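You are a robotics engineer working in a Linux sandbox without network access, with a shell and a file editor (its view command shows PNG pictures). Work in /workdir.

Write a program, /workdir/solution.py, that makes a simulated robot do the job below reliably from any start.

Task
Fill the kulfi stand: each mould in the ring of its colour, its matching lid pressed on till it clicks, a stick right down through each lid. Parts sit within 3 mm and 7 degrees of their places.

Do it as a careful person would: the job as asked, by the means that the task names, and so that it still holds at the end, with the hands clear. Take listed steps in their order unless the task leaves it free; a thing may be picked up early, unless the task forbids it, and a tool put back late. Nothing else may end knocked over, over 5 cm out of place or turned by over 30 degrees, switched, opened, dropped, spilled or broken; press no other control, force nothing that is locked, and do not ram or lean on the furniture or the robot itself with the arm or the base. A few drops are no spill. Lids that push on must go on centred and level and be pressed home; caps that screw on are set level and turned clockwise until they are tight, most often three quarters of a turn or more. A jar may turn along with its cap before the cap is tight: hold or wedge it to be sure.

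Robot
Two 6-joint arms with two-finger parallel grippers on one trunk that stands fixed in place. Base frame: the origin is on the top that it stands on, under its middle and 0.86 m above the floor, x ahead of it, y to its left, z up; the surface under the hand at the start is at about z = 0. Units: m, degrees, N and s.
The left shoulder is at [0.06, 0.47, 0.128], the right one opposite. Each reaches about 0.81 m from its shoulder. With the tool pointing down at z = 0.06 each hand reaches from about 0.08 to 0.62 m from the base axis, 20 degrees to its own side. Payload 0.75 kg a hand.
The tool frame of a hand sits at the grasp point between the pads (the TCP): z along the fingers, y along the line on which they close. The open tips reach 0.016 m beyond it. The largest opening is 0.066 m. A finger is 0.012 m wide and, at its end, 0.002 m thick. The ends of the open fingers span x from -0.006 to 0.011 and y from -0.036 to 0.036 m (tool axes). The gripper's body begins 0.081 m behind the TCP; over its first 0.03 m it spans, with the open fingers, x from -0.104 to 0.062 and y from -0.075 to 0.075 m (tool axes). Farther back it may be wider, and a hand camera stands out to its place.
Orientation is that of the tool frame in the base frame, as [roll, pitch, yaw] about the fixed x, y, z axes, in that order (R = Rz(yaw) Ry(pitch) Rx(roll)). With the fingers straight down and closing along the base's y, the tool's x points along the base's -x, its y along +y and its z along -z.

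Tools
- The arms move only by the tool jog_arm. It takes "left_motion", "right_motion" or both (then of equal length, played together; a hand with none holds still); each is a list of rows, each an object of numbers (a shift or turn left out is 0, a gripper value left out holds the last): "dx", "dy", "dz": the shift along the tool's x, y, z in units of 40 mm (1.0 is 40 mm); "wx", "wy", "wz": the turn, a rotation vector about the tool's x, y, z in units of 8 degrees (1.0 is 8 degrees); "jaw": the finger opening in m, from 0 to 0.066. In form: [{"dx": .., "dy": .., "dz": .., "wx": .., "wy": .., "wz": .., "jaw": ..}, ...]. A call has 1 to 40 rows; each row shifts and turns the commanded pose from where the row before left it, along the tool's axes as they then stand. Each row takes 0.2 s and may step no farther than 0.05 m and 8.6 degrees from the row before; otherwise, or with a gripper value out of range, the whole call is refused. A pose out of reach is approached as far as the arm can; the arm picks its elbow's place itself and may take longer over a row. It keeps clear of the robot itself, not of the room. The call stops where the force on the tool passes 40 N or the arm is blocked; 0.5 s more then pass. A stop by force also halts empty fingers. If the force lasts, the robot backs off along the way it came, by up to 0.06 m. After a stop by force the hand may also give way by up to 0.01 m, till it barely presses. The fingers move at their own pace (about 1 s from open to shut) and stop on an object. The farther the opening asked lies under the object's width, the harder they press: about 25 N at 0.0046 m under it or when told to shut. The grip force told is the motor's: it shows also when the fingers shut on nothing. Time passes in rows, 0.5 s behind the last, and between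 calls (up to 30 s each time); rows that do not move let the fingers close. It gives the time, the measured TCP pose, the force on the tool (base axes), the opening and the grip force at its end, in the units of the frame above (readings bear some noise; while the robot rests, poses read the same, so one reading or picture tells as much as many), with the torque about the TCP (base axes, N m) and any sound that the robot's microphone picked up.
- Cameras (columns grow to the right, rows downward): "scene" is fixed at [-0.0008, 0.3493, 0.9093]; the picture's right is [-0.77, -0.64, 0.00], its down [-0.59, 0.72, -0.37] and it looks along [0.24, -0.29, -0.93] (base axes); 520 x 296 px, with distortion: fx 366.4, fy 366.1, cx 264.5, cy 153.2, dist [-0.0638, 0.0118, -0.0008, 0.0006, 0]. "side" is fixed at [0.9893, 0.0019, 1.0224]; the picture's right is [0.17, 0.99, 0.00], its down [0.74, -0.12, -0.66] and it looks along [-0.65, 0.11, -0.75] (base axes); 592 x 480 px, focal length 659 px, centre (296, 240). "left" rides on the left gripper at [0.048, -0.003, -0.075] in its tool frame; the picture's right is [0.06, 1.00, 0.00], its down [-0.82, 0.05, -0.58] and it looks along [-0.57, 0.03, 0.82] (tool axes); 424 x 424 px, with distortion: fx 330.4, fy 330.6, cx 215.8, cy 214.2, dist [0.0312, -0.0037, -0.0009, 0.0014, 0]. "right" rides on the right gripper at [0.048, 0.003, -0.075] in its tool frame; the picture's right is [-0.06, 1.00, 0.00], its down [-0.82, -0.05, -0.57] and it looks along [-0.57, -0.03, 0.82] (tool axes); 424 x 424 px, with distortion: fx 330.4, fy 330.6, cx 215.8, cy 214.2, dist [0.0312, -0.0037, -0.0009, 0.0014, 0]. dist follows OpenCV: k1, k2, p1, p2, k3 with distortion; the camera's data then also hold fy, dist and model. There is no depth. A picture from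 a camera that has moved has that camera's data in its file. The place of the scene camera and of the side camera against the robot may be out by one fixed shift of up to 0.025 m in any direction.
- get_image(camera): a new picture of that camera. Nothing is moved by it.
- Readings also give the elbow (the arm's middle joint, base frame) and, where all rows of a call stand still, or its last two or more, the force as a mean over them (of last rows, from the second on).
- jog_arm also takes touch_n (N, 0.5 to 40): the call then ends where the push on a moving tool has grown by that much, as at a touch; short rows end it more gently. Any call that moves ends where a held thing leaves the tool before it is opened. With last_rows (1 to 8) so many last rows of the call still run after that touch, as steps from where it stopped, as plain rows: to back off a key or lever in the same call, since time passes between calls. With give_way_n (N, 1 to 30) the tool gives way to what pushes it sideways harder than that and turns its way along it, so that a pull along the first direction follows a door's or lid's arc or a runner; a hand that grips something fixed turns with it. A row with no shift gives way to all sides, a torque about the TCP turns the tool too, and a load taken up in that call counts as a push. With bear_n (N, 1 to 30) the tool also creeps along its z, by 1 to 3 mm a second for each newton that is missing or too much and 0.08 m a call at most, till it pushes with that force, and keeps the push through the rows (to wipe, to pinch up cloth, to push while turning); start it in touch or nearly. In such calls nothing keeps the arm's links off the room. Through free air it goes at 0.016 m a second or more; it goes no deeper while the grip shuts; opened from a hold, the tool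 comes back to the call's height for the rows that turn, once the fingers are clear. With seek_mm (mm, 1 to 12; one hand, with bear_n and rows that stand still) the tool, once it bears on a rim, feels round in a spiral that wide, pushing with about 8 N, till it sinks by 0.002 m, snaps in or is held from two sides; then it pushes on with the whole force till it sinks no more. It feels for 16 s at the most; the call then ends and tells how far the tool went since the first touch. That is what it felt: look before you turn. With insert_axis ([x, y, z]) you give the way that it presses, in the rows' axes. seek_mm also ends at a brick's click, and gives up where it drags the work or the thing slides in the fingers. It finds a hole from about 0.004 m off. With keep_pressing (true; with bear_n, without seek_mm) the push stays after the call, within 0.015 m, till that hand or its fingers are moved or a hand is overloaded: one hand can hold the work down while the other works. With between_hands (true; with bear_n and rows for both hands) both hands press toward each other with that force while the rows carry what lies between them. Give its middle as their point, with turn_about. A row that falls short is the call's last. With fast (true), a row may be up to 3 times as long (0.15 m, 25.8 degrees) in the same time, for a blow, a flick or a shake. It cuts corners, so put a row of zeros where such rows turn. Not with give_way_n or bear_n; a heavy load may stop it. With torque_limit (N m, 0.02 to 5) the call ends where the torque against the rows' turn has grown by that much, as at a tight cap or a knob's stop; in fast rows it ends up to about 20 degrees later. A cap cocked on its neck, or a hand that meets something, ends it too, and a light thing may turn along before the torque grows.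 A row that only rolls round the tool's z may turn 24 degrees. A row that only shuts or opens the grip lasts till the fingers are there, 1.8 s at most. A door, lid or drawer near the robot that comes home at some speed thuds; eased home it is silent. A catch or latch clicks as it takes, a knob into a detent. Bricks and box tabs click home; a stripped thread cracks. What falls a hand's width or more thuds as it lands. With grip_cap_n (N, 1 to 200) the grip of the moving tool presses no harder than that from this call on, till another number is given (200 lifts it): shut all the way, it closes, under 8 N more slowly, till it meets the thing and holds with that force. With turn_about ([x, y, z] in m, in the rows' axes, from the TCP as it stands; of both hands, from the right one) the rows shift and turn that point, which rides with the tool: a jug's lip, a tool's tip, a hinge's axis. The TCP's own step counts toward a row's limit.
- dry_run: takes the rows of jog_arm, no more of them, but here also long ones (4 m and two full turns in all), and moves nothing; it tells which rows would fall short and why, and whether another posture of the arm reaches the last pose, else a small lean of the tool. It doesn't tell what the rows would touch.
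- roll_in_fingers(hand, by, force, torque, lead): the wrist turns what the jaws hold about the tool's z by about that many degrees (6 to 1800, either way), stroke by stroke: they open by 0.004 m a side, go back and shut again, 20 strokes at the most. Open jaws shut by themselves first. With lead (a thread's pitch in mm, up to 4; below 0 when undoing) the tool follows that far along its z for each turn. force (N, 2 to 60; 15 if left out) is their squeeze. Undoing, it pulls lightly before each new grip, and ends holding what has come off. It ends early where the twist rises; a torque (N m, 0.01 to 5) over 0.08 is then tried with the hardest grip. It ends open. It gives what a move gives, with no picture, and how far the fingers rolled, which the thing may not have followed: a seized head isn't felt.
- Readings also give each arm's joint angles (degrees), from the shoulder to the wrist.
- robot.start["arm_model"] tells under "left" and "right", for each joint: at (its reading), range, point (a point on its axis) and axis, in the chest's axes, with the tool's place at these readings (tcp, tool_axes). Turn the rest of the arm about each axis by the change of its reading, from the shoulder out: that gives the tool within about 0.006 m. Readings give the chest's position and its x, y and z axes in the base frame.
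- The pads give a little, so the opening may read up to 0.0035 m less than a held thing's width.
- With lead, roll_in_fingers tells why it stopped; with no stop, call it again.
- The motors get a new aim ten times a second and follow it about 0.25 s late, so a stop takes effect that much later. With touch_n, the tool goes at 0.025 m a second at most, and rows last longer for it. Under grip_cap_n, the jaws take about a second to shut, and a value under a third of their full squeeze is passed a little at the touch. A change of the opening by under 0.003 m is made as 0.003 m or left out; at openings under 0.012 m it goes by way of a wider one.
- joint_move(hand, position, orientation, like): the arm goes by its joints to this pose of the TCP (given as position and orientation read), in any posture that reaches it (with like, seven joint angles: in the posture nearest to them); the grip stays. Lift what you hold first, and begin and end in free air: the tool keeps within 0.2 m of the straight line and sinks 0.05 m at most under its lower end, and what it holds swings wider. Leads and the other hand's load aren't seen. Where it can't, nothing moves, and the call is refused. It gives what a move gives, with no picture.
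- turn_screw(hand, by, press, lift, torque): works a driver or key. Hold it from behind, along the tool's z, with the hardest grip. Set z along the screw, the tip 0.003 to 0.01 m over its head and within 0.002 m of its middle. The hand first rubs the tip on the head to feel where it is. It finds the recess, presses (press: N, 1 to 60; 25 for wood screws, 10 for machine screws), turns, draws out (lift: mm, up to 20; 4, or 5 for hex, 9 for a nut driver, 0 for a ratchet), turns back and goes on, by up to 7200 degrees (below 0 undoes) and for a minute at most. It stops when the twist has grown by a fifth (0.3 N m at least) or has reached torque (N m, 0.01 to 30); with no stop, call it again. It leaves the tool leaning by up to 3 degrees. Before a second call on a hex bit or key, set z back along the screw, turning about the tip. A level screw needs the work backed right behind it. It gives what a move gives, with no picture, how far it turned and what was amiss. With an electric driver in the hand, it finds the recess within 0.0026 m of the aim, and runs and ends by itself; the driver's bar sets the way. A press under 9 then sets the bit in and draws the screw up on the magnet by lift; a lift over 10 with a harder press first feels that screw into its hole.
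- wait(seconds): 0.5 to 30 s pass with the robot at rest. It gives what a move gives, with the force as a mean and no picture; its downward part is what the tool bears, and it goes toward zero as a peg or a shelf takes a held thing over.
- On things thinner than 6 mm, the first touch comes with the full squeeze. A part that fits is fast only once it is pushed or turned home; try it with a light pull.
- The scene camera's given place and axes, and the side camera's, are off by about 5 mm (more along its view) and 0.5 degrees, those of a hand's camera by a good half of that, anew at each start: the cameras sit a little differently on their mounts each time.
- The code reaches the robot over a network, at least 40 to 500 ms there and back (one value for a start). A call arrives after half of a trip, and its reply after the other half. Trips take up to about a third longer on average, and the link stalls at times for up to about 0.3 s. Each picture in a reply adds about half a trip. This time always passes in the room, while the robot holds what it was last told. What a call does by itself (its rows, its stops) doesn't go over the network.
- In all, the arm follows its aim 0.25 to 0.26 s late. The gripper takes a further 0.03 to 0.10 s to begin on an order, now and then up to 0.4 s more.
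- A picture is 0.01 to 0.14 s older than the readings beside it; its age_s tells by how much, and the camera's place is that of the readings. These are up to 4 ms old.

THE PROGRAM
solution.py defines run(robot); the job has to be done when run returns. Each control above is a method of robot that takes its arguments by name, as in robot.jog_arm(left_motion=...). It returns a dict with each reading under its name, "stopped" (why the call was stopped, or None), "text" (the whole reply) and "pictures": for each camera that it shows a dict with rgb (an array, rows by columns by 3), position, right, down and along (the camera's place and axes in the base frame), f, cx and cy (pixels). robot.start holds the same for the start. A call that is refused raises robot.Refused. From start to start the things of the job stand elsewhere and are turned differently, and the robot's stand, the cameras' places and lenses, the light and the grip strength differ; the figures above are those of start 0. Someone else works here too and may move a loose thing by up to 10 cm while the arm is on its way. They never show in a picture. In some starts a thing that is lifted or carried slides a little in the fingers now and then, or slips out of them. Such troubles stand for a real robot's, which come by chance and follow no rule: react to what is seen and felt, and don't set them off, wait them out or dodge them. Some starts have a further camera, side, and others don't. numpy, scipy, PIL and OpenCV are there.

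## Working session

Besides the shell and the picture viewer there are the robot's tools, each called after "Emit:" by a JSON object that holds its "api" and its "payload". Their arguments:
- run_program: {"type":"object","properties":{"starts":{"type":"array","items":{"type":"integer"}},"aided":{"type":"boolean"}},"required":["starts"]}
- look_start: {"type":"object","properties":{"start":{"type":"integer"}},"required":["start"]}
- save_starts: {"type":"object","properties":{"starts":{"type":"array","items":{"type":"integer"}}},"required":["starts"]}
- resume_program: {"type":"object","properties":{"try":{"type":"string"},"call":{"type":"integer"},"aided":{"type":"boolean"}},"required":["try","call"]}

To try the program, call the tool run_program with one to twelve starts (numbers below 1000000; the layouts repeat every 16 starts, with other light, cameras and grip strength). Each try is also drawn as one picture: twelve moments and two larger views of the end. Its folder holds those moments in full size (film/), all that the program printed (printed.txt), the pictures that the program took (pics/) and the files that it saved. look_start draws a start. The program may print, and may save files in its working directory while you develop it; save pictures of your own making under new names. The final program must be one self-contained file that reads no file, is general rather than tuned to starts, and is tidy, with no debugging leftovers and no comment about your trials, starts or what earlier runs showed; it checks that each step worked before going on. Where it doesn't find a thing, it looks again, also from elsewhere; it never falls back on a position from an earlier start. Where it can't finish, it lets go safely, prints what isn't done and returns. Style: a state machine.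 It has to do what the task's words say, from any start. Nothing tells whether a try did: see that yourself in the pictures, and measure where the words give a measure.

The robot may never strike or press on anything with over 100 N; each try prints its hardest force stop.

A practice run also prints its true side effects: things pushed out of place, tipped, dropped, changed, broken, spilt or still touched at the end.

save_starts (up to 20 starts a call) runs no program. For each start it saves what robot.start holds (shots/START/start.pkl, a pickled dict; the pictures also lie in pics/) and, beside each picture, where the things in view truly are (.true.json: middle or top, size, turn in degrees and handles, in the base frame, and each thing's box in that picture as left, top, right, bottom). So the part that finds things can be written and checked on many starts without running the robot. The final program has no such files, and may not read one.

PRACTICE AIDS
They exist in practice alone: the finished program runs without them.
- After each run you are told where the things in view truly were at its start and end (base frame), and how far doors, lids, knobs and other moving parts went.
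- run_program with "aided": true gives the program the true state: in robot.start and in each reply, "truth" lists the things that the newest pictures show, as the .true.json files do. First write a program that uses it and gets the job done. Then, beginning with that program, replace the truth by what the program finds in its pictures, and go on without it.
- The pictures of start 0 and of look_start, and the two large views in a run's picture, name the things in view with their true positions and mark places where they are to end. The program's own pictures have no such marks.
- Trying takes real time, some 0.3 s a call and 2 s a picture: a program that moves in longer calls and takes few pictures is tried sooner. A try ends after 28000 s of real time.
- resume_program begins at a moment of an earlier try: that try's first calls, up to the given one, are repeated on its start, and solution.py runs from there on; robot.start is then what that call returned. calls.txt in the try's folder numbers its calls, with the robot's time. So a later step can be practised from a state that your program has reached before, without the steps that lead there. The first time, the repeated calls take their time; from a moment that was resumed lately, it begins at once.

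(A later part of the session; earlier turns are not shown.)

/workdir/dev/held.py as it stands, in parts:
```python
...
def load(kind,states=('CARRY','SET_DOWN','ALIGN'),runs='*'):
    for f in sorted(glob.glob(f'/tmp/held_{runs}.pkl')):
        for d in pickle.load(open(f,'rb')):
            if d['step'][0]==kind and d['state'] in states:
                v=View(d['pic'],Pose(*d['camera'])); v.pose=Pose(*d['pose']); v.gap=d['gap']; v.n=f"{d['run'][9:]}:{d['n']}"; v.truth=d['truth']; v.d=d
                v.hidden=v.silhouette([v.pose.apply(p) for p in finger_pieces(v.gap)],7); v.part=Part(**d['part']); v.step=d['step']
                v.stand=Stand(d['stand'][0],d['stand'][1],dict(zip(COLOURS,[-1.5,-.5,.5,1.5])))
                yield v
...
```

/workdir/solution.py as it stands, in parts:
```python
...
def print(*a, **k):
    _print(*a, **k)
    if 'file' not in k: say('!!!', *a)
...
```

```bash
cd /workdir; n=$(grep "left the tool" runs/022_start103/log.txt | head -1 | awk '{print $1}'); awk -v n=$n '$1>=n-9 && $1<=n+6' runs/022_start103/log.txt | cut -c1-200; grep -E "loose .*(blue lid)|APPROACH \('lid'|!!!" runs/022_start103/log.txt | cut -c1-140; echo; n=$(grep "has turned" runs/022_start346/log.txt | head -1 | awk '{print $1}'); awk -v n=$n '$1>=n-7 && $1<=n+5' runs/022_start346/log.txt | cut -c1-200
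```

```text
102  211      mv 47 [161.4 321.4  90.5] hd -4 ln -16 lead [-0.4 -0.4 -0.3] F [ 0.8 -0.3  1.4] gap 65.9 q [53, -12, 134, 1, 78, 48]
103  211     still True [47.5 97.8 40.7]
103  211     fit yellow mould mid [113.9 344.5  17.1] ax [-56.9   2.8   6. ] moved [ 0.2  1.3 -0.1] seen 0.55 q 0.64 
103  211 TAKE ('mould', 'yellow') 1
104  213      mv 5 [150.7 334.7  50.2] hd -4 ln -17 lead [ 0.5 -0.9  0.5] F [0.  0.1 1.8] gap 65.9 q 
105  213     still True [47.1 95.9 12. ]
106  215      mv 2 [149.  336.   43.7] hd -4 ln -17 lead [-0.5 -0.6 -0.5] F [0.6 0.5 2.2] gap 65.9 q 
107  217      mv 6 [142.8 342.   25.1] hd -5 ln -17 lead [ 0.5 -1.2 -0.4] F [0.9 1.4 2.7] gap 65.9 q 
107  217     lowered: miss [-0.5  0.1  0.5] F [0.9 1.4 2.7]
108  219      mv 1 [141.7 342.4  23.8] hd -5 ln -17 lead [ 1.5 -1.6  1. ] F [0.5 0.2 3.8] gap 31.3 q 
108  219 CARRY ('mould', 'yellow') 1
109  221      mv 6 [142.4 340.8  73.1] hd -5 ln -17 lead [ 2.6 -2.9  5.8] F [ 0.2 -1.  -3.4] gap 31.3 q 
110  228    # jog_arm {'stopped': 'stopped in row 26 (left hand): the held thing left the tool; the commanded pose is now the measured one', 'stopped in row 26 (left hand)': 'the held thing left the t
110  228 !!! carry: stopped in row 26 (left hand): the held thing left the tool; the commanded pose is now the measured one
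110  228 RECOVER ('mould', 'yellow') 1
111  229    # jog_arm {'stopped': 'stopped in row 1 (left hand): the held thing left the tool; the commanded pose is now the measured one', 'stopped in row 1 (left hand)': 'the held thing left the too
111  229 !!! recover: stopped in row 1 (left hand): the held thing left the tool; the commanded pose is now the measured one
111  229 RECOVER ('mould', 'yellow') 1
112  230      mv 1 [219.6 126.1  61.1] hd 90 ln -15 lead [ 1.  -2.   5.3] F [ 0.8 -0.4 -1.6] gap 0.4 q 
113  231      mv 1 [219.8 125.9  61.4] hd 90 ln -15 lead [ 0.8 -1.7  5. ] F [ 0.8  0.  -1.2] gap 25.2 q 
114  233      mv 5 [221.2 122.6 106.6] hd 90 ln -16 lead [ 1.  -0.7  7.8] F [-0.3 -0.8 -2.9] gap 25.2 q 
114  233 SURVEY ('mould', 'yellow') 1
115  237      mv 17 [245.  119.  262.5] hd 25 ln -8 lead [ 1.6 -0.1  1.6] F [-2.2  3.8 -2.5] gap 65.5 q [58, 8, 74, 8, 96, 82]
 23   58   loose blue lid mid [431.6 265.5  21.3] ax [-1.1 -0.2 57.3] 
110  228 !!! carry: stopped in row 26 (left hand): the held thing left the tool; the commanded pose is now the measured one
111  229 !!! recover: stopped in row 1 (left hand): the held thing left the tool; the commanded pose is now the measured one
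140  286   loose blue lid mid [431.8 265.4  21.3] ax [-1.4 -0.6 57.3] 
165  351 APPROACH ('lid', 'red') 1
194  403 APPROACH ('lid', 'yellow') 1
225  462 APPROACH ('lid', 'green') 1
258  519 APPROACH ('lid', 'blue') 1
263  534 !!! grip: the blue lid is no longer there
292  593   loose blue lid mid [407.2 358.4  21.9] ax [-0.4 -0.1 57.3] 
292  593 APPROACH ('lid', 'blue') 2
436  900 !!! The stand is filled.

218  419      mv 6 [431.5 467.6  37.5] hd 141 ln -15 lead [ 0.6 -0.7  1.2] F [0.5 0.2 2. ] gap 35.7 q 
218  419     lowered: miss [ 0.4 -0.2 -0.2] F [0.5 0.2 2. ]
219  422      mv 1 [430.9 466.   36.3] hd 141 ln -15 lead [1.3 0.9 2.3] F [-0.9 -0.3  3.8] gap 14.6 q 
219  422 CARRY ('lid', 'blue') 1
220  424      mv 5 [430.4 464.8  74.7] hd 141 ln -15 lead [ 6.  1. 14.] F [-0.1  0.4 -3. ] gap 14.3 q 
222  435      mv 40 [318.8 192.3 144.3] hd -60 ln -15 lead [-0.9 -0.5  0.8] F [ 0.3 -0.2  2. ] gap 14.3 q [49, 15, 87, -5, 92, -11]
223  435     held blue lid mid [317.9 195.6 128.5] ax [-2.8  4.3 57.1] lean 20.2 slid [-0.   0.6  0.5] seen 0.42 q 0.84 n39 
223  435 ENTER ('lid', 'blue') 1
224  441      mv 3 [318.2 191.6 129. ] hd -60 ln -20 lead [ 1.4 -3.2  5. ] F [-3.2  3.7 -0.8] gap 14.3 q 
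225  441     held blue lid mid [317.2 195.7 114.8] ax [ 2.4 -4.7 57.1] lean 14.9 slid [-0.5  0.6 -0.9] seen 0.55 q 0.96 n3 
225  441 !!! enter: the blue lid has turned in the fingers
225  441 RECOVER ('lid', 'blue') 1
225  441 CARRY ('lid', 'blue') 1
226  444      mv 3 [317.4 192.3 143.2] hd -62 ln -15 lead [-0.1  1.  10.8] F [ 4.2 -4.9  0.9] gap 14.3 q 
227  444     held blue lid mid [316.5 195.2 129. ] ax [ 0.8 -0.  57.3] lean 14.8 slid [-0.4  0.7 -1.2] seen 0.46 q 0.89 n39 
227  444 ENTER ('lid', 'blue') 1
228  449      mv 3 [317.4 193.6 128.6] hd -62 ln -15 lead [-0.6 -1.5  0.5] F [ 0.6 -0.6  2.2] gap 14.3 q 
229  449     held blue lid mid [317.  196.4 114. ] ax [-0.4  0.  57.3] lean 14.9 slid [-0.5  0.7 -1.1] seen 0.41 q 0.89 n39 
230  455      mv 2 [316.9 193.6 122.1] hd -62 ln -15 lead [-0.6 -2.   0. ] F [ 0.4 -0.3  2.5] gap 14.3 q 
230  455     settled: miss [0.3 0.6 0.9]
230  455 SET_DOWN ('lid', 'blue') 1
```

```bash
cd /workdir; sed -n 107,114p runs/022_start103/calls.txt; python3 - <<'P'
import pickle,json
log=pickle.load(open('runs/022_start103/log.pkl','rb'))
n,k,r=log[110]; rows=k['left_motion']; print(len(rows),{a:b for a,b in r.items() if a.startswith('left') or a in('heard','clock')})
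print({a:b for a,b in log[109][2].items() if 'gap' in a or 'gripper' in a})
open('solution.py','w').write('''import cv2, numpy as np
ROWS=%r
def run(robot):
    for i in range(0,len(ROWS),4):
        p=robot.get_image(camera='left'); t=[t for t in p['truth'] if t['name']=='yellow kulfi mould']
        cv2.imwrite(f'b{i:02d}.jpg',np.asarray(p['pictures']['left']['rgb'])[...,::-1])
        r=robot.jog_arm(left_motion=ROWS[i:i+4]); print(i,t and (t[0]['centre'],t[0]['tilt']),'then',r['left_position'],r['left_finger_gap'],r['left_gripper_force'],r['stopped'])
    cv2.imwrite('b99.jpg',np.asarray(robot.get_image(camera='left')['pictures']['left']['rgb'])[...,::-1])
'''%rows)
P
```

```text
107 216.9 s jog_arm
108 219.3 s jog_arm
109 221.3 s jog_arm
110 227.9 s jog_arm
111 228.6 s jog_arm
112 229.7 s jog_arm
113 231.1 s jog_arm
114 232.9 s jog_arm
26 {'clock': 227.9, 'left_position': [0.2239, 0.1239, 0.0595], 'left_orientation': [-177.5, -15.9, -93.3], 'left_ft_force': [0.3, 0.4, 2.7], 'left_ft_torque': [0.1, 0.07, -0.01], 'left_finger_gap': 0.0151, 'left_gripper_force': 0.2, 'left_joint angles': [61.4, 4.8, 0.0, 119.9, 9.5, 40.7, 142.1], 'left_elbow': [0.1, 0.3959, 0.4222], "left joints allow a turn about the tool's z of": [310.0, -30.0]}
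{'left_finger_gap': 0.0313, 'left_gripper_force': 17.7, 'right_finger_gap': 0.0659, 'right_gripper_force': 0.1}
```

```bash
cd /workdir && ls && cat build.sh && wc -l src/*.py && cat solution.py | head -60
```

```text
build.sh
dev
pics
runs
shots
solution.py
src
src_013
src_018
src_022
start0
#!/bin/sh
# build.sh [dev]  -> solution.py
cd /workdir && python3 - "$1" <<'P'
import sys,glob
text="\n\n\n".join(open(f).read().strip("\n") for f in sorted(glob.glob("src/*.py")))+"\n"
if sys.argv[1]: text+=open("dev/hooks.py").read()
if sys.argv[1] not in ("","dev"): text+=open(f"dev/{sys.argv[1]}.py").read()
open("solution.py","w").write(text); compile(text,"solution.py","exec"); print(len(text.splitlines()),"lines")
P
  239 src/a_base.py
  365 src/b_vision.py
  273 src/c_hand.py
  283 src/d_plan.py
  439 src/e_job.py
 1599 total
import cv2, numpy as np
ROWS=[{'dx': -0.006554275541812218, 'dy': -0.018484828654480312, 'dz': -0.03702262249737857, 'wx': 0.024417762359993316, 'wy': -0.014881156938171446, 'wz': 0.01707108291138622}, {'dx': 0.027693848630479592, 'dy': 0.02479682839772318, 'dz': -0.1093703729781916, 'wx': -2.0967200913685643e-05, 'wy': -0.00024647366820936966, 'wz': -0.002179748466453288}, {'dx': 0.04910672324785932, 'dy': 0.04494448088433051, 'dz': -0.18024670467555493, 'wx': -0.00026443391338479624, 'wy': -0.0005204166019335781, 'wz': -0.0036759406481815496}, {'dx': -0.06843077005892206, 'dy': -0.13990099484621626, 'dz': 0.002504139688999825, 'wx': 0.05850471709771557, 'wy': -0.0033618664813252178, 'wz': -0.2709518796011604}, {'dx': -0.08510287163545974, 'dy': -0.16485981001633093, 'dz': -0.03513742585001551, 'wx': 0.12334295723220022, 'wy': -0.07557533821384316, 'wz': -0.37399923811814717}, {'dx': -0.09001923501303216, 'dy': -0.20350037467178755, 'dz': -0.03879961031190895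, 'wx': 0.15251340611180492, 'wy': -0.08035192422195658, 'wz': -0.44632688045865393}, {'dx': -0.0868755175093272, 'dy': -0.2416637795208676, 'dz': -0.040164497435857954, 'wx': 0.1812540130484956, 'wy': -0.07862753278701436, 'wz': -0.5124094104551317}, {'dx': -0.07493501226179186, 'dy': -0.27783561313875216, 'dz': -0.03907893907969598, 'wx': 0.20840736741013394, 'wy': -0.07000585907860524, 'wz': -0.5713083840068245}, {'dx': -0.05407890722838593, 'dy': -0.3100886246585319, 'dz': -0.0355367421899927, 'wx': 0.232575969832873, 'wy': -0.05457497616933899, 'wz': -0.6221765066550194}, {'dx': -0.02495009648759358, 'dy': -0.33628644886654413, 'dz': -0.02968795943177928, 'wx': 0.2522788662425072, 'wy': -0.03297127479835958, 'wz': -0.6642674726614998}, {'dx': 0.010979313812559122, 'dy': -0.35436509361878865, 'dz': -0.021837342412214453, 'wx': 0.26614339473212045, 'wy': -0.006385987071389024, 'wz': -0.6969451217470348}, {'dx': 0.05145448422088361, 'dy': -0.3626516687617723, 'dz': -0.012430334052791758, 'wx': 0.2731025657822574, 'wy': 0.023500045534228027, 'wz': -0.719692188937549}, {'dx': 0.09361492492462181, 'dy': -0.360161956868307, 'dz': -0.0020264581441793023, 'wx': 0.27256343821832435, 'wy': 0.05465386275618458, 'wz': -0.7321188246888529}, {'dx': 0.13428821867288443, 'dy': -0.34681318020969504, 'dz': 0.008738277112150042, 'wx': 0.2645142134994422, 'wy': 0.08488463338452018, 'wz': -0.7339708976070702}, {'dx': 0.17035484443282678, 'dy': -0.3235003340981736, 'dz': 0.019196657566835154, 'wx': 0.24954807492079445, 'wy': 0.11206542938066097, 'wz': -0.7251378883205765}, {'dx': 0.19911646537579958, 'dy': -0.29201252409834044, 'dz': 0.028698669019178516, 'wx': 0.2287979165555743, 'wy': 0.13434599579607834, 'wz': -0.7056599772569011}, {'dx': 0.21859568163907148, 'dy': -0.2548023533788992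, 'dz': 0.036657948308163255, 'wx': 0.2037938851994978, 'wy': 0.15032146590497736, 'wz': -0.6757337600027628}, {'dx': 0.2277109512067721, 'dy': -0.2146552312156536, 'dz': 0.0425915207181049, 'wx': 0.17627031245879943, 'wy': 0.1591318653458365, 'wz': -0.6357159241990585}, {'dx': 0.22630127447519147, 'dy': -0.17432585864329622, 'dz': 0.04614917167697179, 'wx': 0.14795640893260686, 'wy': 0.16048261039946285, 'wz': -0.5861242112527493}, {'dx': 0.21501117807077308, 'dy': -0.13621043230604493, 'dz': 0.047130445092341544, 'wx': 0.1203845854268279, 'wy': 0.15459261761481746, 'wz': -0.5276350676154483}, {'dx': 0.19507634140708274, 'dy': -0.10210665155635998, 'dz': 0.045489084684115916, 'wx': 0.09474260491684705, 'wy': 0.14208980283651657, 'wz': -0.4610775507218416}, {'dx': 0.16806602768367276, 'dy': -0.07308664972771259, 'dz': 0.0413263628941174, 'wx': 0.07178400706561054, 'wy': 0.12388083220713127, 'wz': -0.38742326833745266}, {'dx': 0.13563820841079668, 'dy': -0.049480132974111246, 'dz': 0.034875873870305815, 'wx': 0.05179907339392864, 'wy': 0.10102227919974177, 'wz': -0.30777236571144867}, {'dx': -0.1639832235333132, 'dy': 0.07318601187808818, 'dz': 0.2537370866147467, 'wx': -0.045248142523648144, 'wy': -0.07160354104930172, 'wz': -0.06452547791870471}, {'dx': -0.0431641623387935, 'dy': 0.006870530042467349, 'dz': 0.13802636291491802, 'wx': 0.0003435607825360836, 'wy': -0.0006170120329088906, 'wz': 0.031066292566529385}, {'dx': -0.014969316128594576, 'dy': 0.0025266070560948928, 'dz': 0.045917064941700114, 'wx': 0.0003116352056163139, 'wy': -0.0003391373400802903, 'wz': 0.00028735339690884375}]
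def run(robot):
    for i in range(0,len(ROWS),4):
        p=robot.get_image(camera='left'); t=[t for t in p['truth'] if t['name']=='yellow kulfi mould']
        cv2.imwrite(f'b{i:02d}.jpg',np.asarray(p['pictures']['left']['rgb'])[...,::-1])
        r=robot.jog_arm(left_motion=ROWS[i:i+4]); print(i,t and (t[0]['centre'],t[0]['tilt']),'then',r['left_position'],r['left_finger_gap'],r['left_gripper_force'],r['stopped'])
    cv2.imwrite('b99.jpg',np.asarray(robot.get_image(camera='left')['pictures']['left']['rgb'])[...,::-1])
```

```bash
cd /workdir && cat src/a_base.py
```

```text
"""Fill the kulfi stand: moulds into their rings, lids pressed on, sticks through the lids.

One arm does the job. It first calibrates itself and its hand camera on the stand's rings; then a
state machine takes part after part: look, grip, see how it is held, put in place, look again.
Lengths are in metres; headings and leans are in degrees, joint angles in radians.
"""
from collections import Counter
from dataclasses import dataclass, replace
from enum import Enum, auto
from itertools import product

import cv2
import numpy as np
from scipy.ndimage import map_coordinates
from scipy.optimize import least_squares
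from scipy.spatial.transform import Rotation

# ---------------------------------------------------------------------------------------- parts

COLOURS = ("blue", "green", "yellow", "red")
BOARD_TOP = 0.008
RING_TOP, RING_DEPTH, RING_OUTER, RING_INNER, RING_PITCH = 0.055, 0.0054, 0.028, 0.0194, 0.068
MOULD_HEIGHT, MOULD_FOOT, MOULD_MOUTH = 0.075, 0.0152, 0.02205
LID_RADIUS, LID_DISC, LID_HEIGHT, BOSS_RADIUS = 0.02535, 0.0113, 0.023, 0.0075
BORE_RADIUS, BORE_TOP = 0.00265, 0.0209
SHAFT_RADIUS, POINT_LENGTH, SHAFT_LENGTH, KNOB_RADIUS, STICK_LENGTH = 0.0025, 0.005, 0.079, 0.007, 0.108
STAND_SIZE = np.array([0.284, 0.068, RING_TOP])
MOULD_DEPTH, LID_DEPTH, STICK_DEPTH = 0.0375, 0.009, 0.0805     # how far each goes into or over what takes it
HOLDER_DEPTH = 0.04                                             # how deep the sticks stand in their holder

# Each shape is a list of convex pieces, each given by (radius, height) along the axis.
SHAPES = {
    "mould": [[(MOULD_FOOT, 0.0), (MOULD_MOUTH, MOULD_HEIGHT)]],
    "lid": [[(LID_RADIUS, 0.0), (LID_RADIUS, LID_DISC)], [(BOSS_RADIUS, LID_DISC), (BOSS_RADIUS, LID_HEIGHT)]],
    "stick": [[(0.0006, 0.0), (SHAFT_RADIUS, POINT_LENGTH), (SHAFT_RADIUS, SHAFT_LENGTH)],
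              [(0.004, SHAFT_LENGTH), (KNOB_RADIUS, 0.083), (KNOB_RADIUS, 0.104), (0.004, STICK_LENGTH)]],
    "ring": [[(RING_OUTER, 0.0)]],
    "holder": [[(0.035, 0.0), (0.035, HOLDER_DEPTH)]],
}

# Hue, its tolerance (degrees) and the least saturation of each material.
HUES = {"red": (2, 12, 0.5), "yellow": (48, 8, 0.55), "green": (127, 22, 0.38), "blue": (219, 13, 0.38),
        "wood": (35, 10, 0.28)}

UP = np.array([0.0, 0.0, 1.0])


# ------------------------------------------------------------------------------------- geometry

def unit(v):
    return np.asarray(v, float) / np.linalg.norm(v)


def rot_x(a):
    c, s = np.cos(a), np.sin(a)
    return np.array([[1, 0, 0], [0, c, -s], [0, s, c]])


def rot_y(a):
    c, s = np.cos(a), np.sin(a)
    return np.array([[c, 0, s], [0, 1, 0], [-s, 0, c]])


def rot_z(a):
    c, s = np.cos(a), np.sin(a)
    return np.array([[c, -s, 0], [s, c, 0], [0, 0, 1]])


def from_rotvec(w):
    return cv2.Rodrigues(np.asarray(w, float))[0]


def to_rotvec(R):
    return Rotation.from_matrix(R).as_rotvec()


def angle_between(a, b):
    return np.degrees(np.arccos(np.clip(unit(a) @ unit(b), -1, 1)))


def turn_onto(a, b):
    """The least rotation that takes direction a onto direction b."""
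    normal = np.cross(a, b)
    return from_rotvec(normal / max(np.linalg.norm(normal), 1e-12) * np.radians(angle_between(a, b)))


def wrap(degrees):
    return (degrees + 180) % 360 - 180


def heading_of(v):
    return np.degrees(np.arctan2(v[1], v[0]))


def toward(heading):
    return np.array([np.cos(np.radians(heading)), np.sin(np.radians(heading)), 0.0])


def flat_distance(a, b):
    return float(np.hypot(a[0] - b[0], a[1] - b[1]))


def aim(heading, lean=0.0):
    """Tool rotation with the fingers down, leaning toward a heading, and the jaws closing level."""
    return rot_z(np.radians(heading)) @ rot_y(-np.radians(lean)) @ np.diag([-1.0, 1.0, -1.0])


def frame_about(axis):
    """A rotation whose z is this axis and whose y is level."""
    return rot_z(np.arctan2(axis[1], axis[0])) @ rot_y(np.arctan2(np.hypot(axis[0], axis[1]), axis[2]))


def circle(radius, height, n=64):
    t = np.arange(n) * 2 * np.pi / n
    return np.column_stack([radius * np.cos(t), radius * np.sin(t), np.full(n, height)])


@dataclass
class Pose:
    p: np.ndarray
    R: np.ndarray

    def __matmul__(self, other):
        return Pose(self.p + self.R @ other.p, self.R @ other.R)

    def inverse(self):
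        return Pose(-self.R.T @ self.p, self.R.T)

    def apply(self, points):
        return self.p + np.asarray(points) @ self.R.T

    def shifted(self, shift):
        return Pose(self.p + shift, self.R)

    def blend(self, other, share):
        return Pose(self.p + share * (other.p - self.p), self.R @ from_rotvec(share * to_rotvec(self.R.T @ other.R)))


@dataclass(eq=False)
class Part:
    """A round thing: the middle of its foot, the direction of its axis, and how much of it is sunk from sight."""
    kind: str
    colour: str
    foot: np.ndarray
    axis: np.ndarray
    sunk: float = 0.0

    @property
    def name(self):
        return self.kind if self.colour == "wood" else f"{self.colour} {self.kind}"

    @property
    def height(self):
        return SHAPES[self.kind][-1][-1][1]

    @property
    def middle(self):
        return self.at(self.height / 2)

    @property
    def tilt(self):
        return angle_between(self.axis, UP)

    def at(self, height):
        return self.foot + height * self.axis

    def radius(self, height):
        return max(np.interp(height, *np.transpose(piece)[::-1], 0, 0) for piece in SHAPES[self.kind])

    def carried(self, pose):
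        return replace(self, foot=pose.apply(self.foot), axis=pose.R @ self.axis)

    def shifted(self, shift):
        return replace(self, foot=self.foot + shift)

    def turned(self, pivot, R):
        return self.carried(Pose(pivot - R @ pivot, R))

    def pieces(self, n=64):
        """Points on the rims of each convex piece, as far as it is not sunk."""
        body, pieces = Pose(self.foot, frame_about(self.axis)), []
        for piece in SHAPES[self.kind]:
            radii, heights = np.transpose(piece)
            if heights[-1] >= self.sunk:
                rims = [circle(np.interp(h, heights, radii), h, n) for h in np.maximum(heights, self.sunk)]
                pieces.append(body.apply(np.vstack(rims)))
        return pieces

    @property
    def bottom(self):
        return np.vstack(self.pieces(16))[:, 2].min()


# ----------------------------------------------------------------------------------- kinematics

UPPER_ARM, FOREARM, TOOL_LENGTH = np.array([0.06, 0.0, 0.3]), 0.3, 0.2
FLANGE = np.array([[0.0, 0.0, 1.0], [0.0, 1.0, 0.0], [-1.0, 0.0, 0.0]])
JOINT_LOW = np.radians([-172, -101, 28, -170, -102, -170])
JOINT_HIGH = np.radians([172, 68, 175, 170, 123, 170])


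class Chain:
    """One arm's six joints. The right arm is the mirror image of the left."""

    def __init__(self, side):
        self.sign = 1 if side == "left" else -1
        self.shoulder = np.array([0.06, 0.47 * self.sign, 0.128])

    def forward(self, q):
        upper = rot_z(-self.sign * q[0]) @ rot_y(q[1])
        fore = upper @ rot_y(q[2] - np.pi / 2)
        hand = fore @ rot_x(-self.sign * q[3]) @ rot_y(q[4]) @ rot_x(-self.sign * q[5])
        return Pose(self.shoulder + upper @ UPPER_ARM + FOREARM * fore[:, 0] + TOOL_LENGTH * hand[:, 0], hand @ FLANGE)

    def inverse(self, pose, near=None):
        """Joint angles for a pose, nearest to `near` or else with the forearm least rolled; None if out of reach."""
        wrist = pose.p - TOOL_LENGTH * pose.R[:, 2] - self.shoulder
        span, upper = np.linalg.norm(wrist), np.linalg.norm(UPPER_ARM)
        if not 0.02 < span < upper + FOREARM:
            return None
        crook = np.arctan2(UPPER_ARM[0], UPPER_ARM[2])
        swing = np.arctan2(wrist[1], wrist[0])
        lift = (np.pi / 2 - crook - np.arcsin(wrist[2] / span)
                - np.arccos((upper ** 2 + span ** 2 - FOREARM ** 2) / (2 * upper * span)))
        elbow = np.pi + crook - np.arccos((upper ** 2 + FOREARM ** 2 - span ** 2) / (2 * upper * FOREARM))
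        M = (rot_z(swing) @ rot_y(lift + elbow - np.pi / 2)).T @ pose.R @ FLANGE.T
        postures = [np.array([-self.sign * swing, lift, elbow, -self.sign * np.arctan2(s * M[1, 0], -s * M[2, 0]),
                              s * np.arccos(np.clip(M[0, 0], -1, 1)),
                              -self.sign * np.arctan2(s * M[0, 1], s * M[0, 2])]) for s in (1, -1)]
        return min(postures, key=lambda q: abs(q[3]) if near is None else np.abs(q - near)[3:].sum())

    @staticmethod
    def allows(q):
        return q is not None and bool(np.all(q > JOINT_LOW) and np.all(q < JOINT_HIGH))

    def elbow(self, q):
        return self.shoulder + rot_z(-self.sign * q[0]) @ rot_y(q[1]) @ UPPER_ARM
```

```bash
cd /workdir && cat src/b_vision.py
```

```text
# --------------------------------------------------------------------------------------- vision

UNKNOWN = 2
BLUR = 0.4      # by how many pixels blur and shading may shift all the edges of a part
NEAR_REACHES, WIDE_REACHES = (8, 5, 3, 2), (12, 8, 5, 3, 2)     # how many pixels away edges are sought, round by round


def disc(radius):
    return cv2.getStructuringElement(cv2.MORPH_ELLIPSE, (2 * radius + 1,) * 2)


def grown(mask, radius):
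    return cv2.dilate(mask.astype(np.uint8), disc(radius)) > 0


def draw_hulls(size, hulls):
    image = np.zeros(size, np.uint8)
    for pixels in hulls:
        cv2.fillConvexPoly(image, cv2.convexHull(np.int32(pixels * 8 + 0.5)), 1, shift=3)
    return image > 0


def camera_pose(picture):
    u, _, v = np.linalg.svd(np.column_stack([picture["right"], picture["down"], picture["along"]]))
    return Pose(np.array(picture["position"], float), u @ v)


class View:
    """A picture with the place of its camera, and the pixels that the fingers hide."""

    def __init__(self, picture, camera):
        self.camera = camera
        self.rgb = np.asarray(picture["rgb"], np.float32)
        self.size = self.rgb.shape[:2]
        self.focal = np.array([picture["f"], picture.get("fy", picture["f"])])
        self.centre = np.array([picture["cx"], picture["cy"]])
        self.distortion = np.array(picture.get("dist", np.zeros(5)), float)
        self.hsv = cv2.cvtColor(cv2.GaussianBlur(self.rgb, (0, 0), 0.7) / 255, cv2.COLOR_RGB2HSV)
        self.hidden = np.zeros(self.size, bool)
        self.joints = None

    def chroma(self, colour):
        """A channel that is high on this colour, and near zero on grey and on the other colours."""
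        r, g, b = np.moveaxis(self.rgb, 2, 0)
        measures = {"red": [r - g, r - b], "green": [g - r, g - b], "blue": [b - r, b - (r + g) / 2],
                    "yellow": [r - b, g - b], "wood": [r - b, 1.7 * (g - b), 2 * b - r / 2]}
        return np.maximum(np.min(measures[colour], axis=0), 0)

    def mask(self, colour):
        hue, tolerance, saturation = HUES[colour]
        return ((np.abs(wrap(self.hsv[..., 0] - hue)) < tolerance) & (self.hsv[..., 1] > saturation)
                & (self.hsv[..., 1] * self.hsv[..., 2] > (0.13 if colour == "wood" else 0.05)) & ~self.hidden)

    def project(self, points):
        local = (np.asarray(points) - self.camera.p) @ self.camera.R
        depth = np.maximum(local[..., 2], 1e-3)
        x, y = local[..., 0] / depth, local[..., 1] / depth
        k1, k2, p1, p2, k3 = self.distortion
        r2 = np.minimum(x * x + y * y, 2.0)
        k = 1 + r2 * (k1 + r2 * (k2 + r2 * k3))
        skew = np.where(r2 < 2.0, 1.0, 0.0)
        bent = [x * k + skew * (2 * p1 * x * y + p2 * (r2 + 2 * x * x)),
                y * k + skew * (p1 * (r2 + 2 * y * y) + 2 * p2 * x * y)]
        return np.clip(np.stack(bent, -1) * self.focal + self.centre, -1e4, 1e4)

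    def on_level(self, pixel, z):
        """Where the ray through a pixel meets the height z; None where it looks away."""
        matrix = np.array([[self.focal[0], 0, self.centre[0]], [0, self.focal[1], self.centre[1]], [0, 0, 1]])
        x, y = cv2.undistortPoints(np.array([[pixel]], float), matrix, self.distortion)[0, 0]
        ray = self.camera.R @ [x, y, 1]
        return self.camera.p + ray * (z - self.camera.p[2]) / ray[2] if ray[2] < -0.1 else None

    def sample(self, image, pixels, outside=0.0):
        return map_coordinates(np.asarray(image, np.float32), [pixels[..., 1], pixels[..., 0]], order=1, cval=outside)

    def shows(self, pixels):
        return self.sample(self.hidden, pixels, 1.0) < 0.01

    def silhouette(self, pieces):
        ahead = [points for points in pieces if ((points - self.camera.p) @ self.camera.R[:, 2]).min() > 0.005]
        return draw_hulls(self.size, [self.project(points) for points in ahead])

    def cover(self, parts, grow):
        """The pixels that these parts take up, and some more around them. A ring is seen through."""
        covered = np.zeros(self.size, bool)
        for part in parts:
            own = self.silhouette(part.pieces(24))
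            if part.kind == "ring":
                top, bottom = (self.silhouette([part.foot + circle(RING_INNER, z, 24)]) for z in (0, -RING_DEPTH))
                own &= ~(top & bottom)
            covered |= own
        return grown(covered, grow)

    def labels(self, colour, known=()):
        """For each pixel: is it of this colour, is it background, or can nothing be told (UNKNOWN)?"""
        labels = self.mask(colour).astype(np.uint8)
        others = np.any([self.mask(other) for other in COLOURS if other != colour], axis=0) & (labels == 0)
        dark = (self.hsv[..., 2] < 0.13) & (labels == 0)
        labels[others | dark | self.hidden | self.cover(known, 2)] = UNKNOWN
        return labels

    def overlap(self, part, labels):
        """The share of a part that can be judged here, how much of that has its colour, and how much around it."""
        hulls = [self.project(points) for points in part.pieces(16)]
        low, high = np.floor(np.vstack(hulls).min(0)) - 6, np.ceil(np.vstack(hulls).max(0)) + 6
        if np.any(high < 0) or np.any(low > self.size[::-1]) or np.any(high - low > 700):
            return 0.0, 0.0, 0.0
        patch = cv2.warpAffine(labels, np.column_stack([np.eye(2), -low]), np.int32(high - low).tolist(),
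                               flags=cv2.INTER_NEAREST, borderValue=UNKNOWN)
        inside = draw_hulls(patch.shape, [hull - low for hull in hulls])
        within, around = patch[inside], patch[grown(inside, 4) & ~grown(inside, 1)]
        within, around = within[within != UNKNOWN], around[around != UNKNOWN]
        return len(within) / max(inside.sum(), 1), within.sum() / (len(within) + 1), around.sum() / (len(around) + 1)

    def outline(self, part):
        """Points along a part's outline in this picture, and their outward normals."""
        hulls, runs = [], []
        for points in part.pieces():
            pixels = self.project(points)
            order = cv2.convexHull(np.float32(pixels), returnPoints=False)[:, 0]
            order = np.append(order, order[0])
            steps = np.diff(pixels[order], axis=0)
            run = np.append(0, np.cumsum(np.linalg.norm(steps, axis=1) + 1e-9))
            marks = np.linspace(0, run[-1], int(np.clip(run[-1] / 2, 4, 200)), endpoint=False)
            i = np.searchsorted(run, marks, "right") - 1
            share = ((marks - run[i]) / (run[i + 1] - run[i]))[:, None]
            normals = steps[i][:, ::-1] * [1, -1] / (run[i + 1] - run[i])[:, None]
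            runs.append((points[order[i]] * (1 - share) + points[order[i + 1]] * share, normals))
            hulls.append(np.float32(pixels[order]))
        for k, (points, normals) in enumerate(runs):
            for hull in hulls[:k] + hulls[k + 1:]:
                free = [cv2.pointPolygonTest(hull, pixel, True) < -2 for pixel in self.project(points).tolist()]
                points, normals = points[free], normals[free]
            runs[k] = (points, normals)
        return np.vstack([run[0] for run in runs]), np.vstack([run[1] for run in runs])

    def bore(self, lid):
        """Points round the hole in a lid, and their inward normals; none where the hole cannot be made out."""
        rim = Pose(lid.foot, frame_about(lid.axis)).apply(circle(BORE_RADIUS, BORE_TOP, 24))
        pixels = self.project(rim)
        inward = pixels.mean(0) - pixels
        radii = np.linalg.norm(inward, axis=1)
        plain = radii.min() > 3 and angle_between(lid.axis, self.camera.p - lid.foot) < 48
        return (rim, inward / radii[:, None]) if plain else (rim[:0], inward[:0])

    def worth(self, part, points, normals):
        """How much each of a part's edge points counts. Only a stick's very end tells how far it reaches."""
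        onward = self.project(part.foot) - self.project(part.middle)
        end = ((points - part.foot) @ part.axis < POINT_LENGTH + 0.001) & (normals @ onward > 0.8 * np.linalg.norm(onward))
        return np.where(end & (part.kind == "stick"), 12.0, 1.0)

    def edges(self, colour, pixels, normals, reach, shaded=True):
        """Where a colour ends along each normal, to a fraction of a pixel; if `shaded`, its shadows count with it."""
        along = np.arange(-reach - 5, reach + 5.1, 0.5)
        line = pixels[:, None] + normals[:, None] * along[:, None]
        across = (normals[:, ::-1] * [1, -1])[:, None]

        def drops(channel):
            profile = sum(self.sample(channel, line + k * across, np.nan) for k in (-1, 0, 1)) / 3
            return np.nan_to_num(profile[:, :-4] - profile[:, 4:], nan=-1e3)

        chroma, along = self.chroma(colour), along[2:-2]
        drop = drops(chroma)
        purity = drops(chroma / (self.rgb.max(2) + 25)) if shaded else drop
        rough = np.argmax(np.where(np.abs(along) <= reach, purity, -1e4), axis=1)
        best = np.argmax(np.where(np.abs(along - along[rough, None] + 0.5) <= 1, drop, -1e4), axis=1)
        window = np.clip(best[:, None] + np.arange(-3, 4), 0, len(along) - 1)
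        near = np.take_along_axis(drop, window, 1)
        weight = np.clip(near - near[:, 3:4] / 2, 1e-9, None)
        found = pixels + normals * ((weight * along[window]).sum(1) / weight.sum(1))[:, None]
        clear = (near[:, 3] > 7) & (near[:, 3] >= near[:, 2:5].max(1)) & (near.min(1) > -500)
        return found, clear & self.shows(found)


@dataclass
class Fit:
    """A part as measured: the share of its outline that was in view, and of that the share found."""
    part: Part
    seen: float
    quality: float


def fit_part(views, guess, shift, tilt, reaches=NEAR_REACHES, clutter=(), about=None):
    """Move a guessed part till its edges lie on the colour edges of the views.

    `shift` and `tilt` (degrees) tell how far the guess may be out, along and about the axes of the pose `about`.
    `clutter` lists parts that hide this one or merge with it; their pixels are left out.
    """
    about = about or Pose(guess.middle, np.eye(3))
    spread = np.append(np.broadcast_to(shift, 3), np.radians(np.broadcast_to(tilt, 3)))
    sticks = [part for part in clutter if part.kind == "stick"]
    covers = [{"outline": view.cover(clutter, 3), "bore": view.cover(sticks, 3)} for view in views]

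    def motion(x):
        return about @ Pose(x[:3] * spread[:3], from_rotvec(x[3:6] * spread[3:])) @ about.inverse()

    def misses(x, matches):
        moved = motion(x)
        return BLUR * x[6] + np.concatenate([((view.project(moved.apply(points)) - found) * normals).sum(1)
                                             for view, points, found, normals in matches])

    x = np.zeros(7)
    for reach in reaches:
        matches, counts, total, visible = [], [], 0, 0
        part, back = guess.carried(motion(x)), motion(x).inverse()
        for view, cover in zip(views, covers):
            for edge in ("outline", "bore") if part.kind == "lid" else ("outline",):
                points, normals = view.outline(part) if edge == "outline" else view.bore(part)
                pixels, worth = view.project(points), view.worth(part, points, normals)
                shown = view.shows(pixels) & (view.sample(cover[edge], pixels) < 0.01)
                found, clear = view.edges(part.colour, pixels, normals, reach, edge == "outline" and part.kind != "stick")
                keep = shown & clear
                matches.append((view, back.apply(points[keep]), found[keep], normals[keep]))
                counts, total, visible = np.append(counts, worth[keep]), total + worth.sum(), visible + worth[shown].sum()
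        if len(counts) < 10:
            return Fit(guess, visible / max(total, 1), 0.0)
        for _ in range(4):
            error = misses(x, matches)
            slope = np.column_stack([(misses(x + 1e-3 * e, matches) - error) / 1e-3 for e in np.eye(7)])
            weight = 0.3 * counts / (1 + (error / (0.3 * reach)) ** 2)
            x = x - np.linalg.solve(slope.T @ (slope * weight[:, None]) + np.eye(7), slope.T @ (weight * error) + x)
    return Fit(guess.carried(motion(x)), visible / total, float(counts @ (np.abs(misses(x, matches)) < 1.2) / visible))


def level_grid(centre, half, step):
    span = np.arange(-half, half + step / 2, step)
    x, y = np.meshgrid(span, span, indexing="ij")
    return centre + np.stack([x, y, np.zeros_like(x)], -1)


def find_ring(view, colour, centre, half):
    """The middle of the best empty ring of this colour around a place, or None."""
    step = 0.002
    grid = level_grid(np.array([centre[0], centre[1], RING_TOP]), half + 0.04, step)
    top_down = view.sample(view.mask(colour), view.project(grid))
    radius = np.linalg.norm(level_grid(np.zeros(3), 0.038, step), axis=-1)
    band = (radius > RING_INNER + 0.001) & (radius < RING_OUTER - 0.001)
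    hole, around = radius < RING_INNER - 0.005, (radius > RING_OUTER + 0.003) & (radius < 0.038)
    kernel = band / band.sum() - hole / hole.sum() - around / around.sum()
    score = cv2.filter2D(top_down, -1, np.float32(kernel), borderType=cv2.BORDER_CONSTANT)
    best = np.unravel_index(np.argmax(score), score.shape)
    return grid[best] if score[best] > 0.45 else None


@dataclass
class Stand:
    """The stand's middle at ring height, the heading of its row, and each colour's place in the row."""
    centre: np.ndarray
    heading: float
    slots: dict

    @property
    def pose(self):
        return Pose(self.centre, rot_z(np.radians(self.heading)))

    def local(self, colour):
        return np.array([self.slots[colour] * RING_PITCH, 0.0, 0.0])

    def ring(self, colour):
        return Part("ring", colour, self.pose.apply(self.local(colour)), UP)


def find_stand(view):
    """The stand, if the view shows its four rings in a row."""
    rings = [find_ring(view, colour, (0.35, 0.0), 0.65) for colour in COLOURS]
    if any(ring is None for ring in rings):
        return None
    centre = np.mean(rings, axis=0)
    row = unit(max((a - b for a in rings for b in rings), key=np.linalg.norm))
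    places = np.argsort(np.argsort((rings - centre) @ row)) - 1.5
    stand = Stand(centre, heading_of(row), dict(zip(COLOURS, places)))
    even = all(flat_distance(stand.ring(colour).foot, ring) < 0.015 for colour, ring in zip(COLOURS, rings))
    return stand if even else None


def ring_marks(view, stand, colour, reach):
    """Edge points of an empty ring: where they lie on the stand, where in the picture, and their normals."""
    marks = []
    for radius, outward in ((RING_OUTER, 1), (RING_INNER, -1)):
        radial = circle(1.0, 0.0, 40)
        points = stand.local(colour) + radius * radial
        if outward < 0:
            far_wall = ((stand.pose.inverse().apply(view.camera.p) - points) * radial).sum(1) < 0
            points[far_wall, 2] -= RING_DEPTH
        pixels = view.project(stand.pose.apply(points))
        tangents = view.project(stand.pose.apply(points + 1e-4 * np.cross(UP, radial))) - pixels
        normals = -outward * tangents[:, ::-1] * [1, -1] / (np.linalg.norm(tangents, axis=1)[:, None] + 1e-12)
        found, clear = view.edges(colour, pixels, normals, reach)
        marks.append(np.hstack([points, found, normals])[clear])
    return np.vstack(marks)


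def attitudes(kind, colour):
    """The ways in which a loose part can come to rest, each standing on the origin."""
    slope, count = {"mould": (0.09, 12), "stick": (0.055, 24), "lid": (0.0, 0)}[kind]
    axes = [UP] + [unit(toward(360 * k / count) + slope * UP) for k in range(count)] + [-UP] * (kind == "mould")
    parts = [Part(kind, colour, np.zeros(3), axis) for axis in axes]
    return [part.shifted(-part.bottom * UP) for part in parts]


class Search:
    """Finds the loose parts of one colour that agree with all of several views."""

    def __init__(self, views, colour, known, area):
        self.views, self.colour, self.known, self.area = views, colour, list(known), area
        self.labels = [view.labels(colour, known) for view in views]

    def score(self, part):
        seen, filled, spilt = np.transpose([view.overlap(part, own) for view, own in zip(self.views, self.labels)])
        return float(seen @ (filled - 0.7 * spilt) / (seen.sum() + 0.4))

    def blobs(self, view, labels):
        """The middles of the patches that are about as large as a part, or as a stick's knob."""
        scale = view.focal[0] / (view.camera.p[2] * 1.15)
        least, most, necks = (0.008, 0.035, (0.004, 0.0055)) if self.colour == "wood" else (0.022, 0.085, (0.001,))
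        middles = []
        for neck in necks:
            mask = cv2.morphologyEx(np.uint8(labels == 1), cv2.MORPH_OPEN, disc(max(1, round(neck * scale))))
            for contour in cv2.findContours(mask, cv2.RETR_EXTERNAL, cv2.CHAIN_APPROX_SIMPLE)[0]:
                moments = cv2.moments(cv2.convexHull(contour))
                if least < np.sqrt(moments["m00"]) / scale < most:
                    middle = np.array([moments["m10"], moments["m01"]]) / moments["m00"]
                    middles += [] if any(np.linalg.norm(middle - other) < 4 for other in middles) else [middle]
        return middles

    def guesses(self, kind):
        """For each patch in each view, the resting places of such a part that would explain it best."""
        resting = attitudes(kind, self.colour)
        for view, labels in zip(self.views, self.labels):
            for pixel in self.blobs(view, labels):
                rated = []
                for part in resting:
                    mark = part.at({"mould": 0.042, "lid": 0.008, "stick": 0.094}[kind])
                    for level in (BOARD_TOP - 0.002, RING_TOP):
                        place = view.on_level(pixel, level + mark[2])
                        if place is not None and self.area.holds(place, level):
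                            guess = part.shifted(place - mark)
                            guess.sunk = HOLDER_DEPTH * (kind == "stick" and part.tilt < 1)
                            seen, filled, spilt = view.overlap(guess, labels)
                            rated.append((np.sqrt(seen) * (filled - spilt) + (abs(part.axis[2]) > 0.9), guess))
                yield from (guess for _, guess in sorted(rated, key=lambda pair: -pair[0])[:4])

    def find(self, kinds):
        """The best match among these kinds of part, which is then set aside; None if nothing matches."""
        best, best_merit = None, 0.0
        for kind in kinds:
            tried = []
            for guess in sorted(self.guesses(kind), key=self.score, reverse=True):
                if any(np.linalg.norm(guess.middle - other.middle) < 0.008 and angle_between(guess.axis, other.axis) < 10
                       for other in tried):
                    continue
                tried.append(guess)
                upright = kind == "stick" and guess.tilt < 1
                fit = fit_part(self.views, guess, (0.008, 0.008, 0.001 if upright else 0.004), 0.7 if upright else 12,
                               WIDE_REACHES, self.known)
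                score = self.score(fit.part)
                if min(score, fit.quality) > 0.45 and score + fit.quality > best_merit:
                    best, best_merit = fit.part, score + fit.quality
                if score + fit.quality > (1.25 if kind == "stick" else 1.6) or len(tried) == 6:
                    break
        if best is not None:
            self.known.append(best)
            for view, labels in zip(self.views, self.labels):
                labels[view.cover([best], 3)] = UNKNOWN
        return best
```

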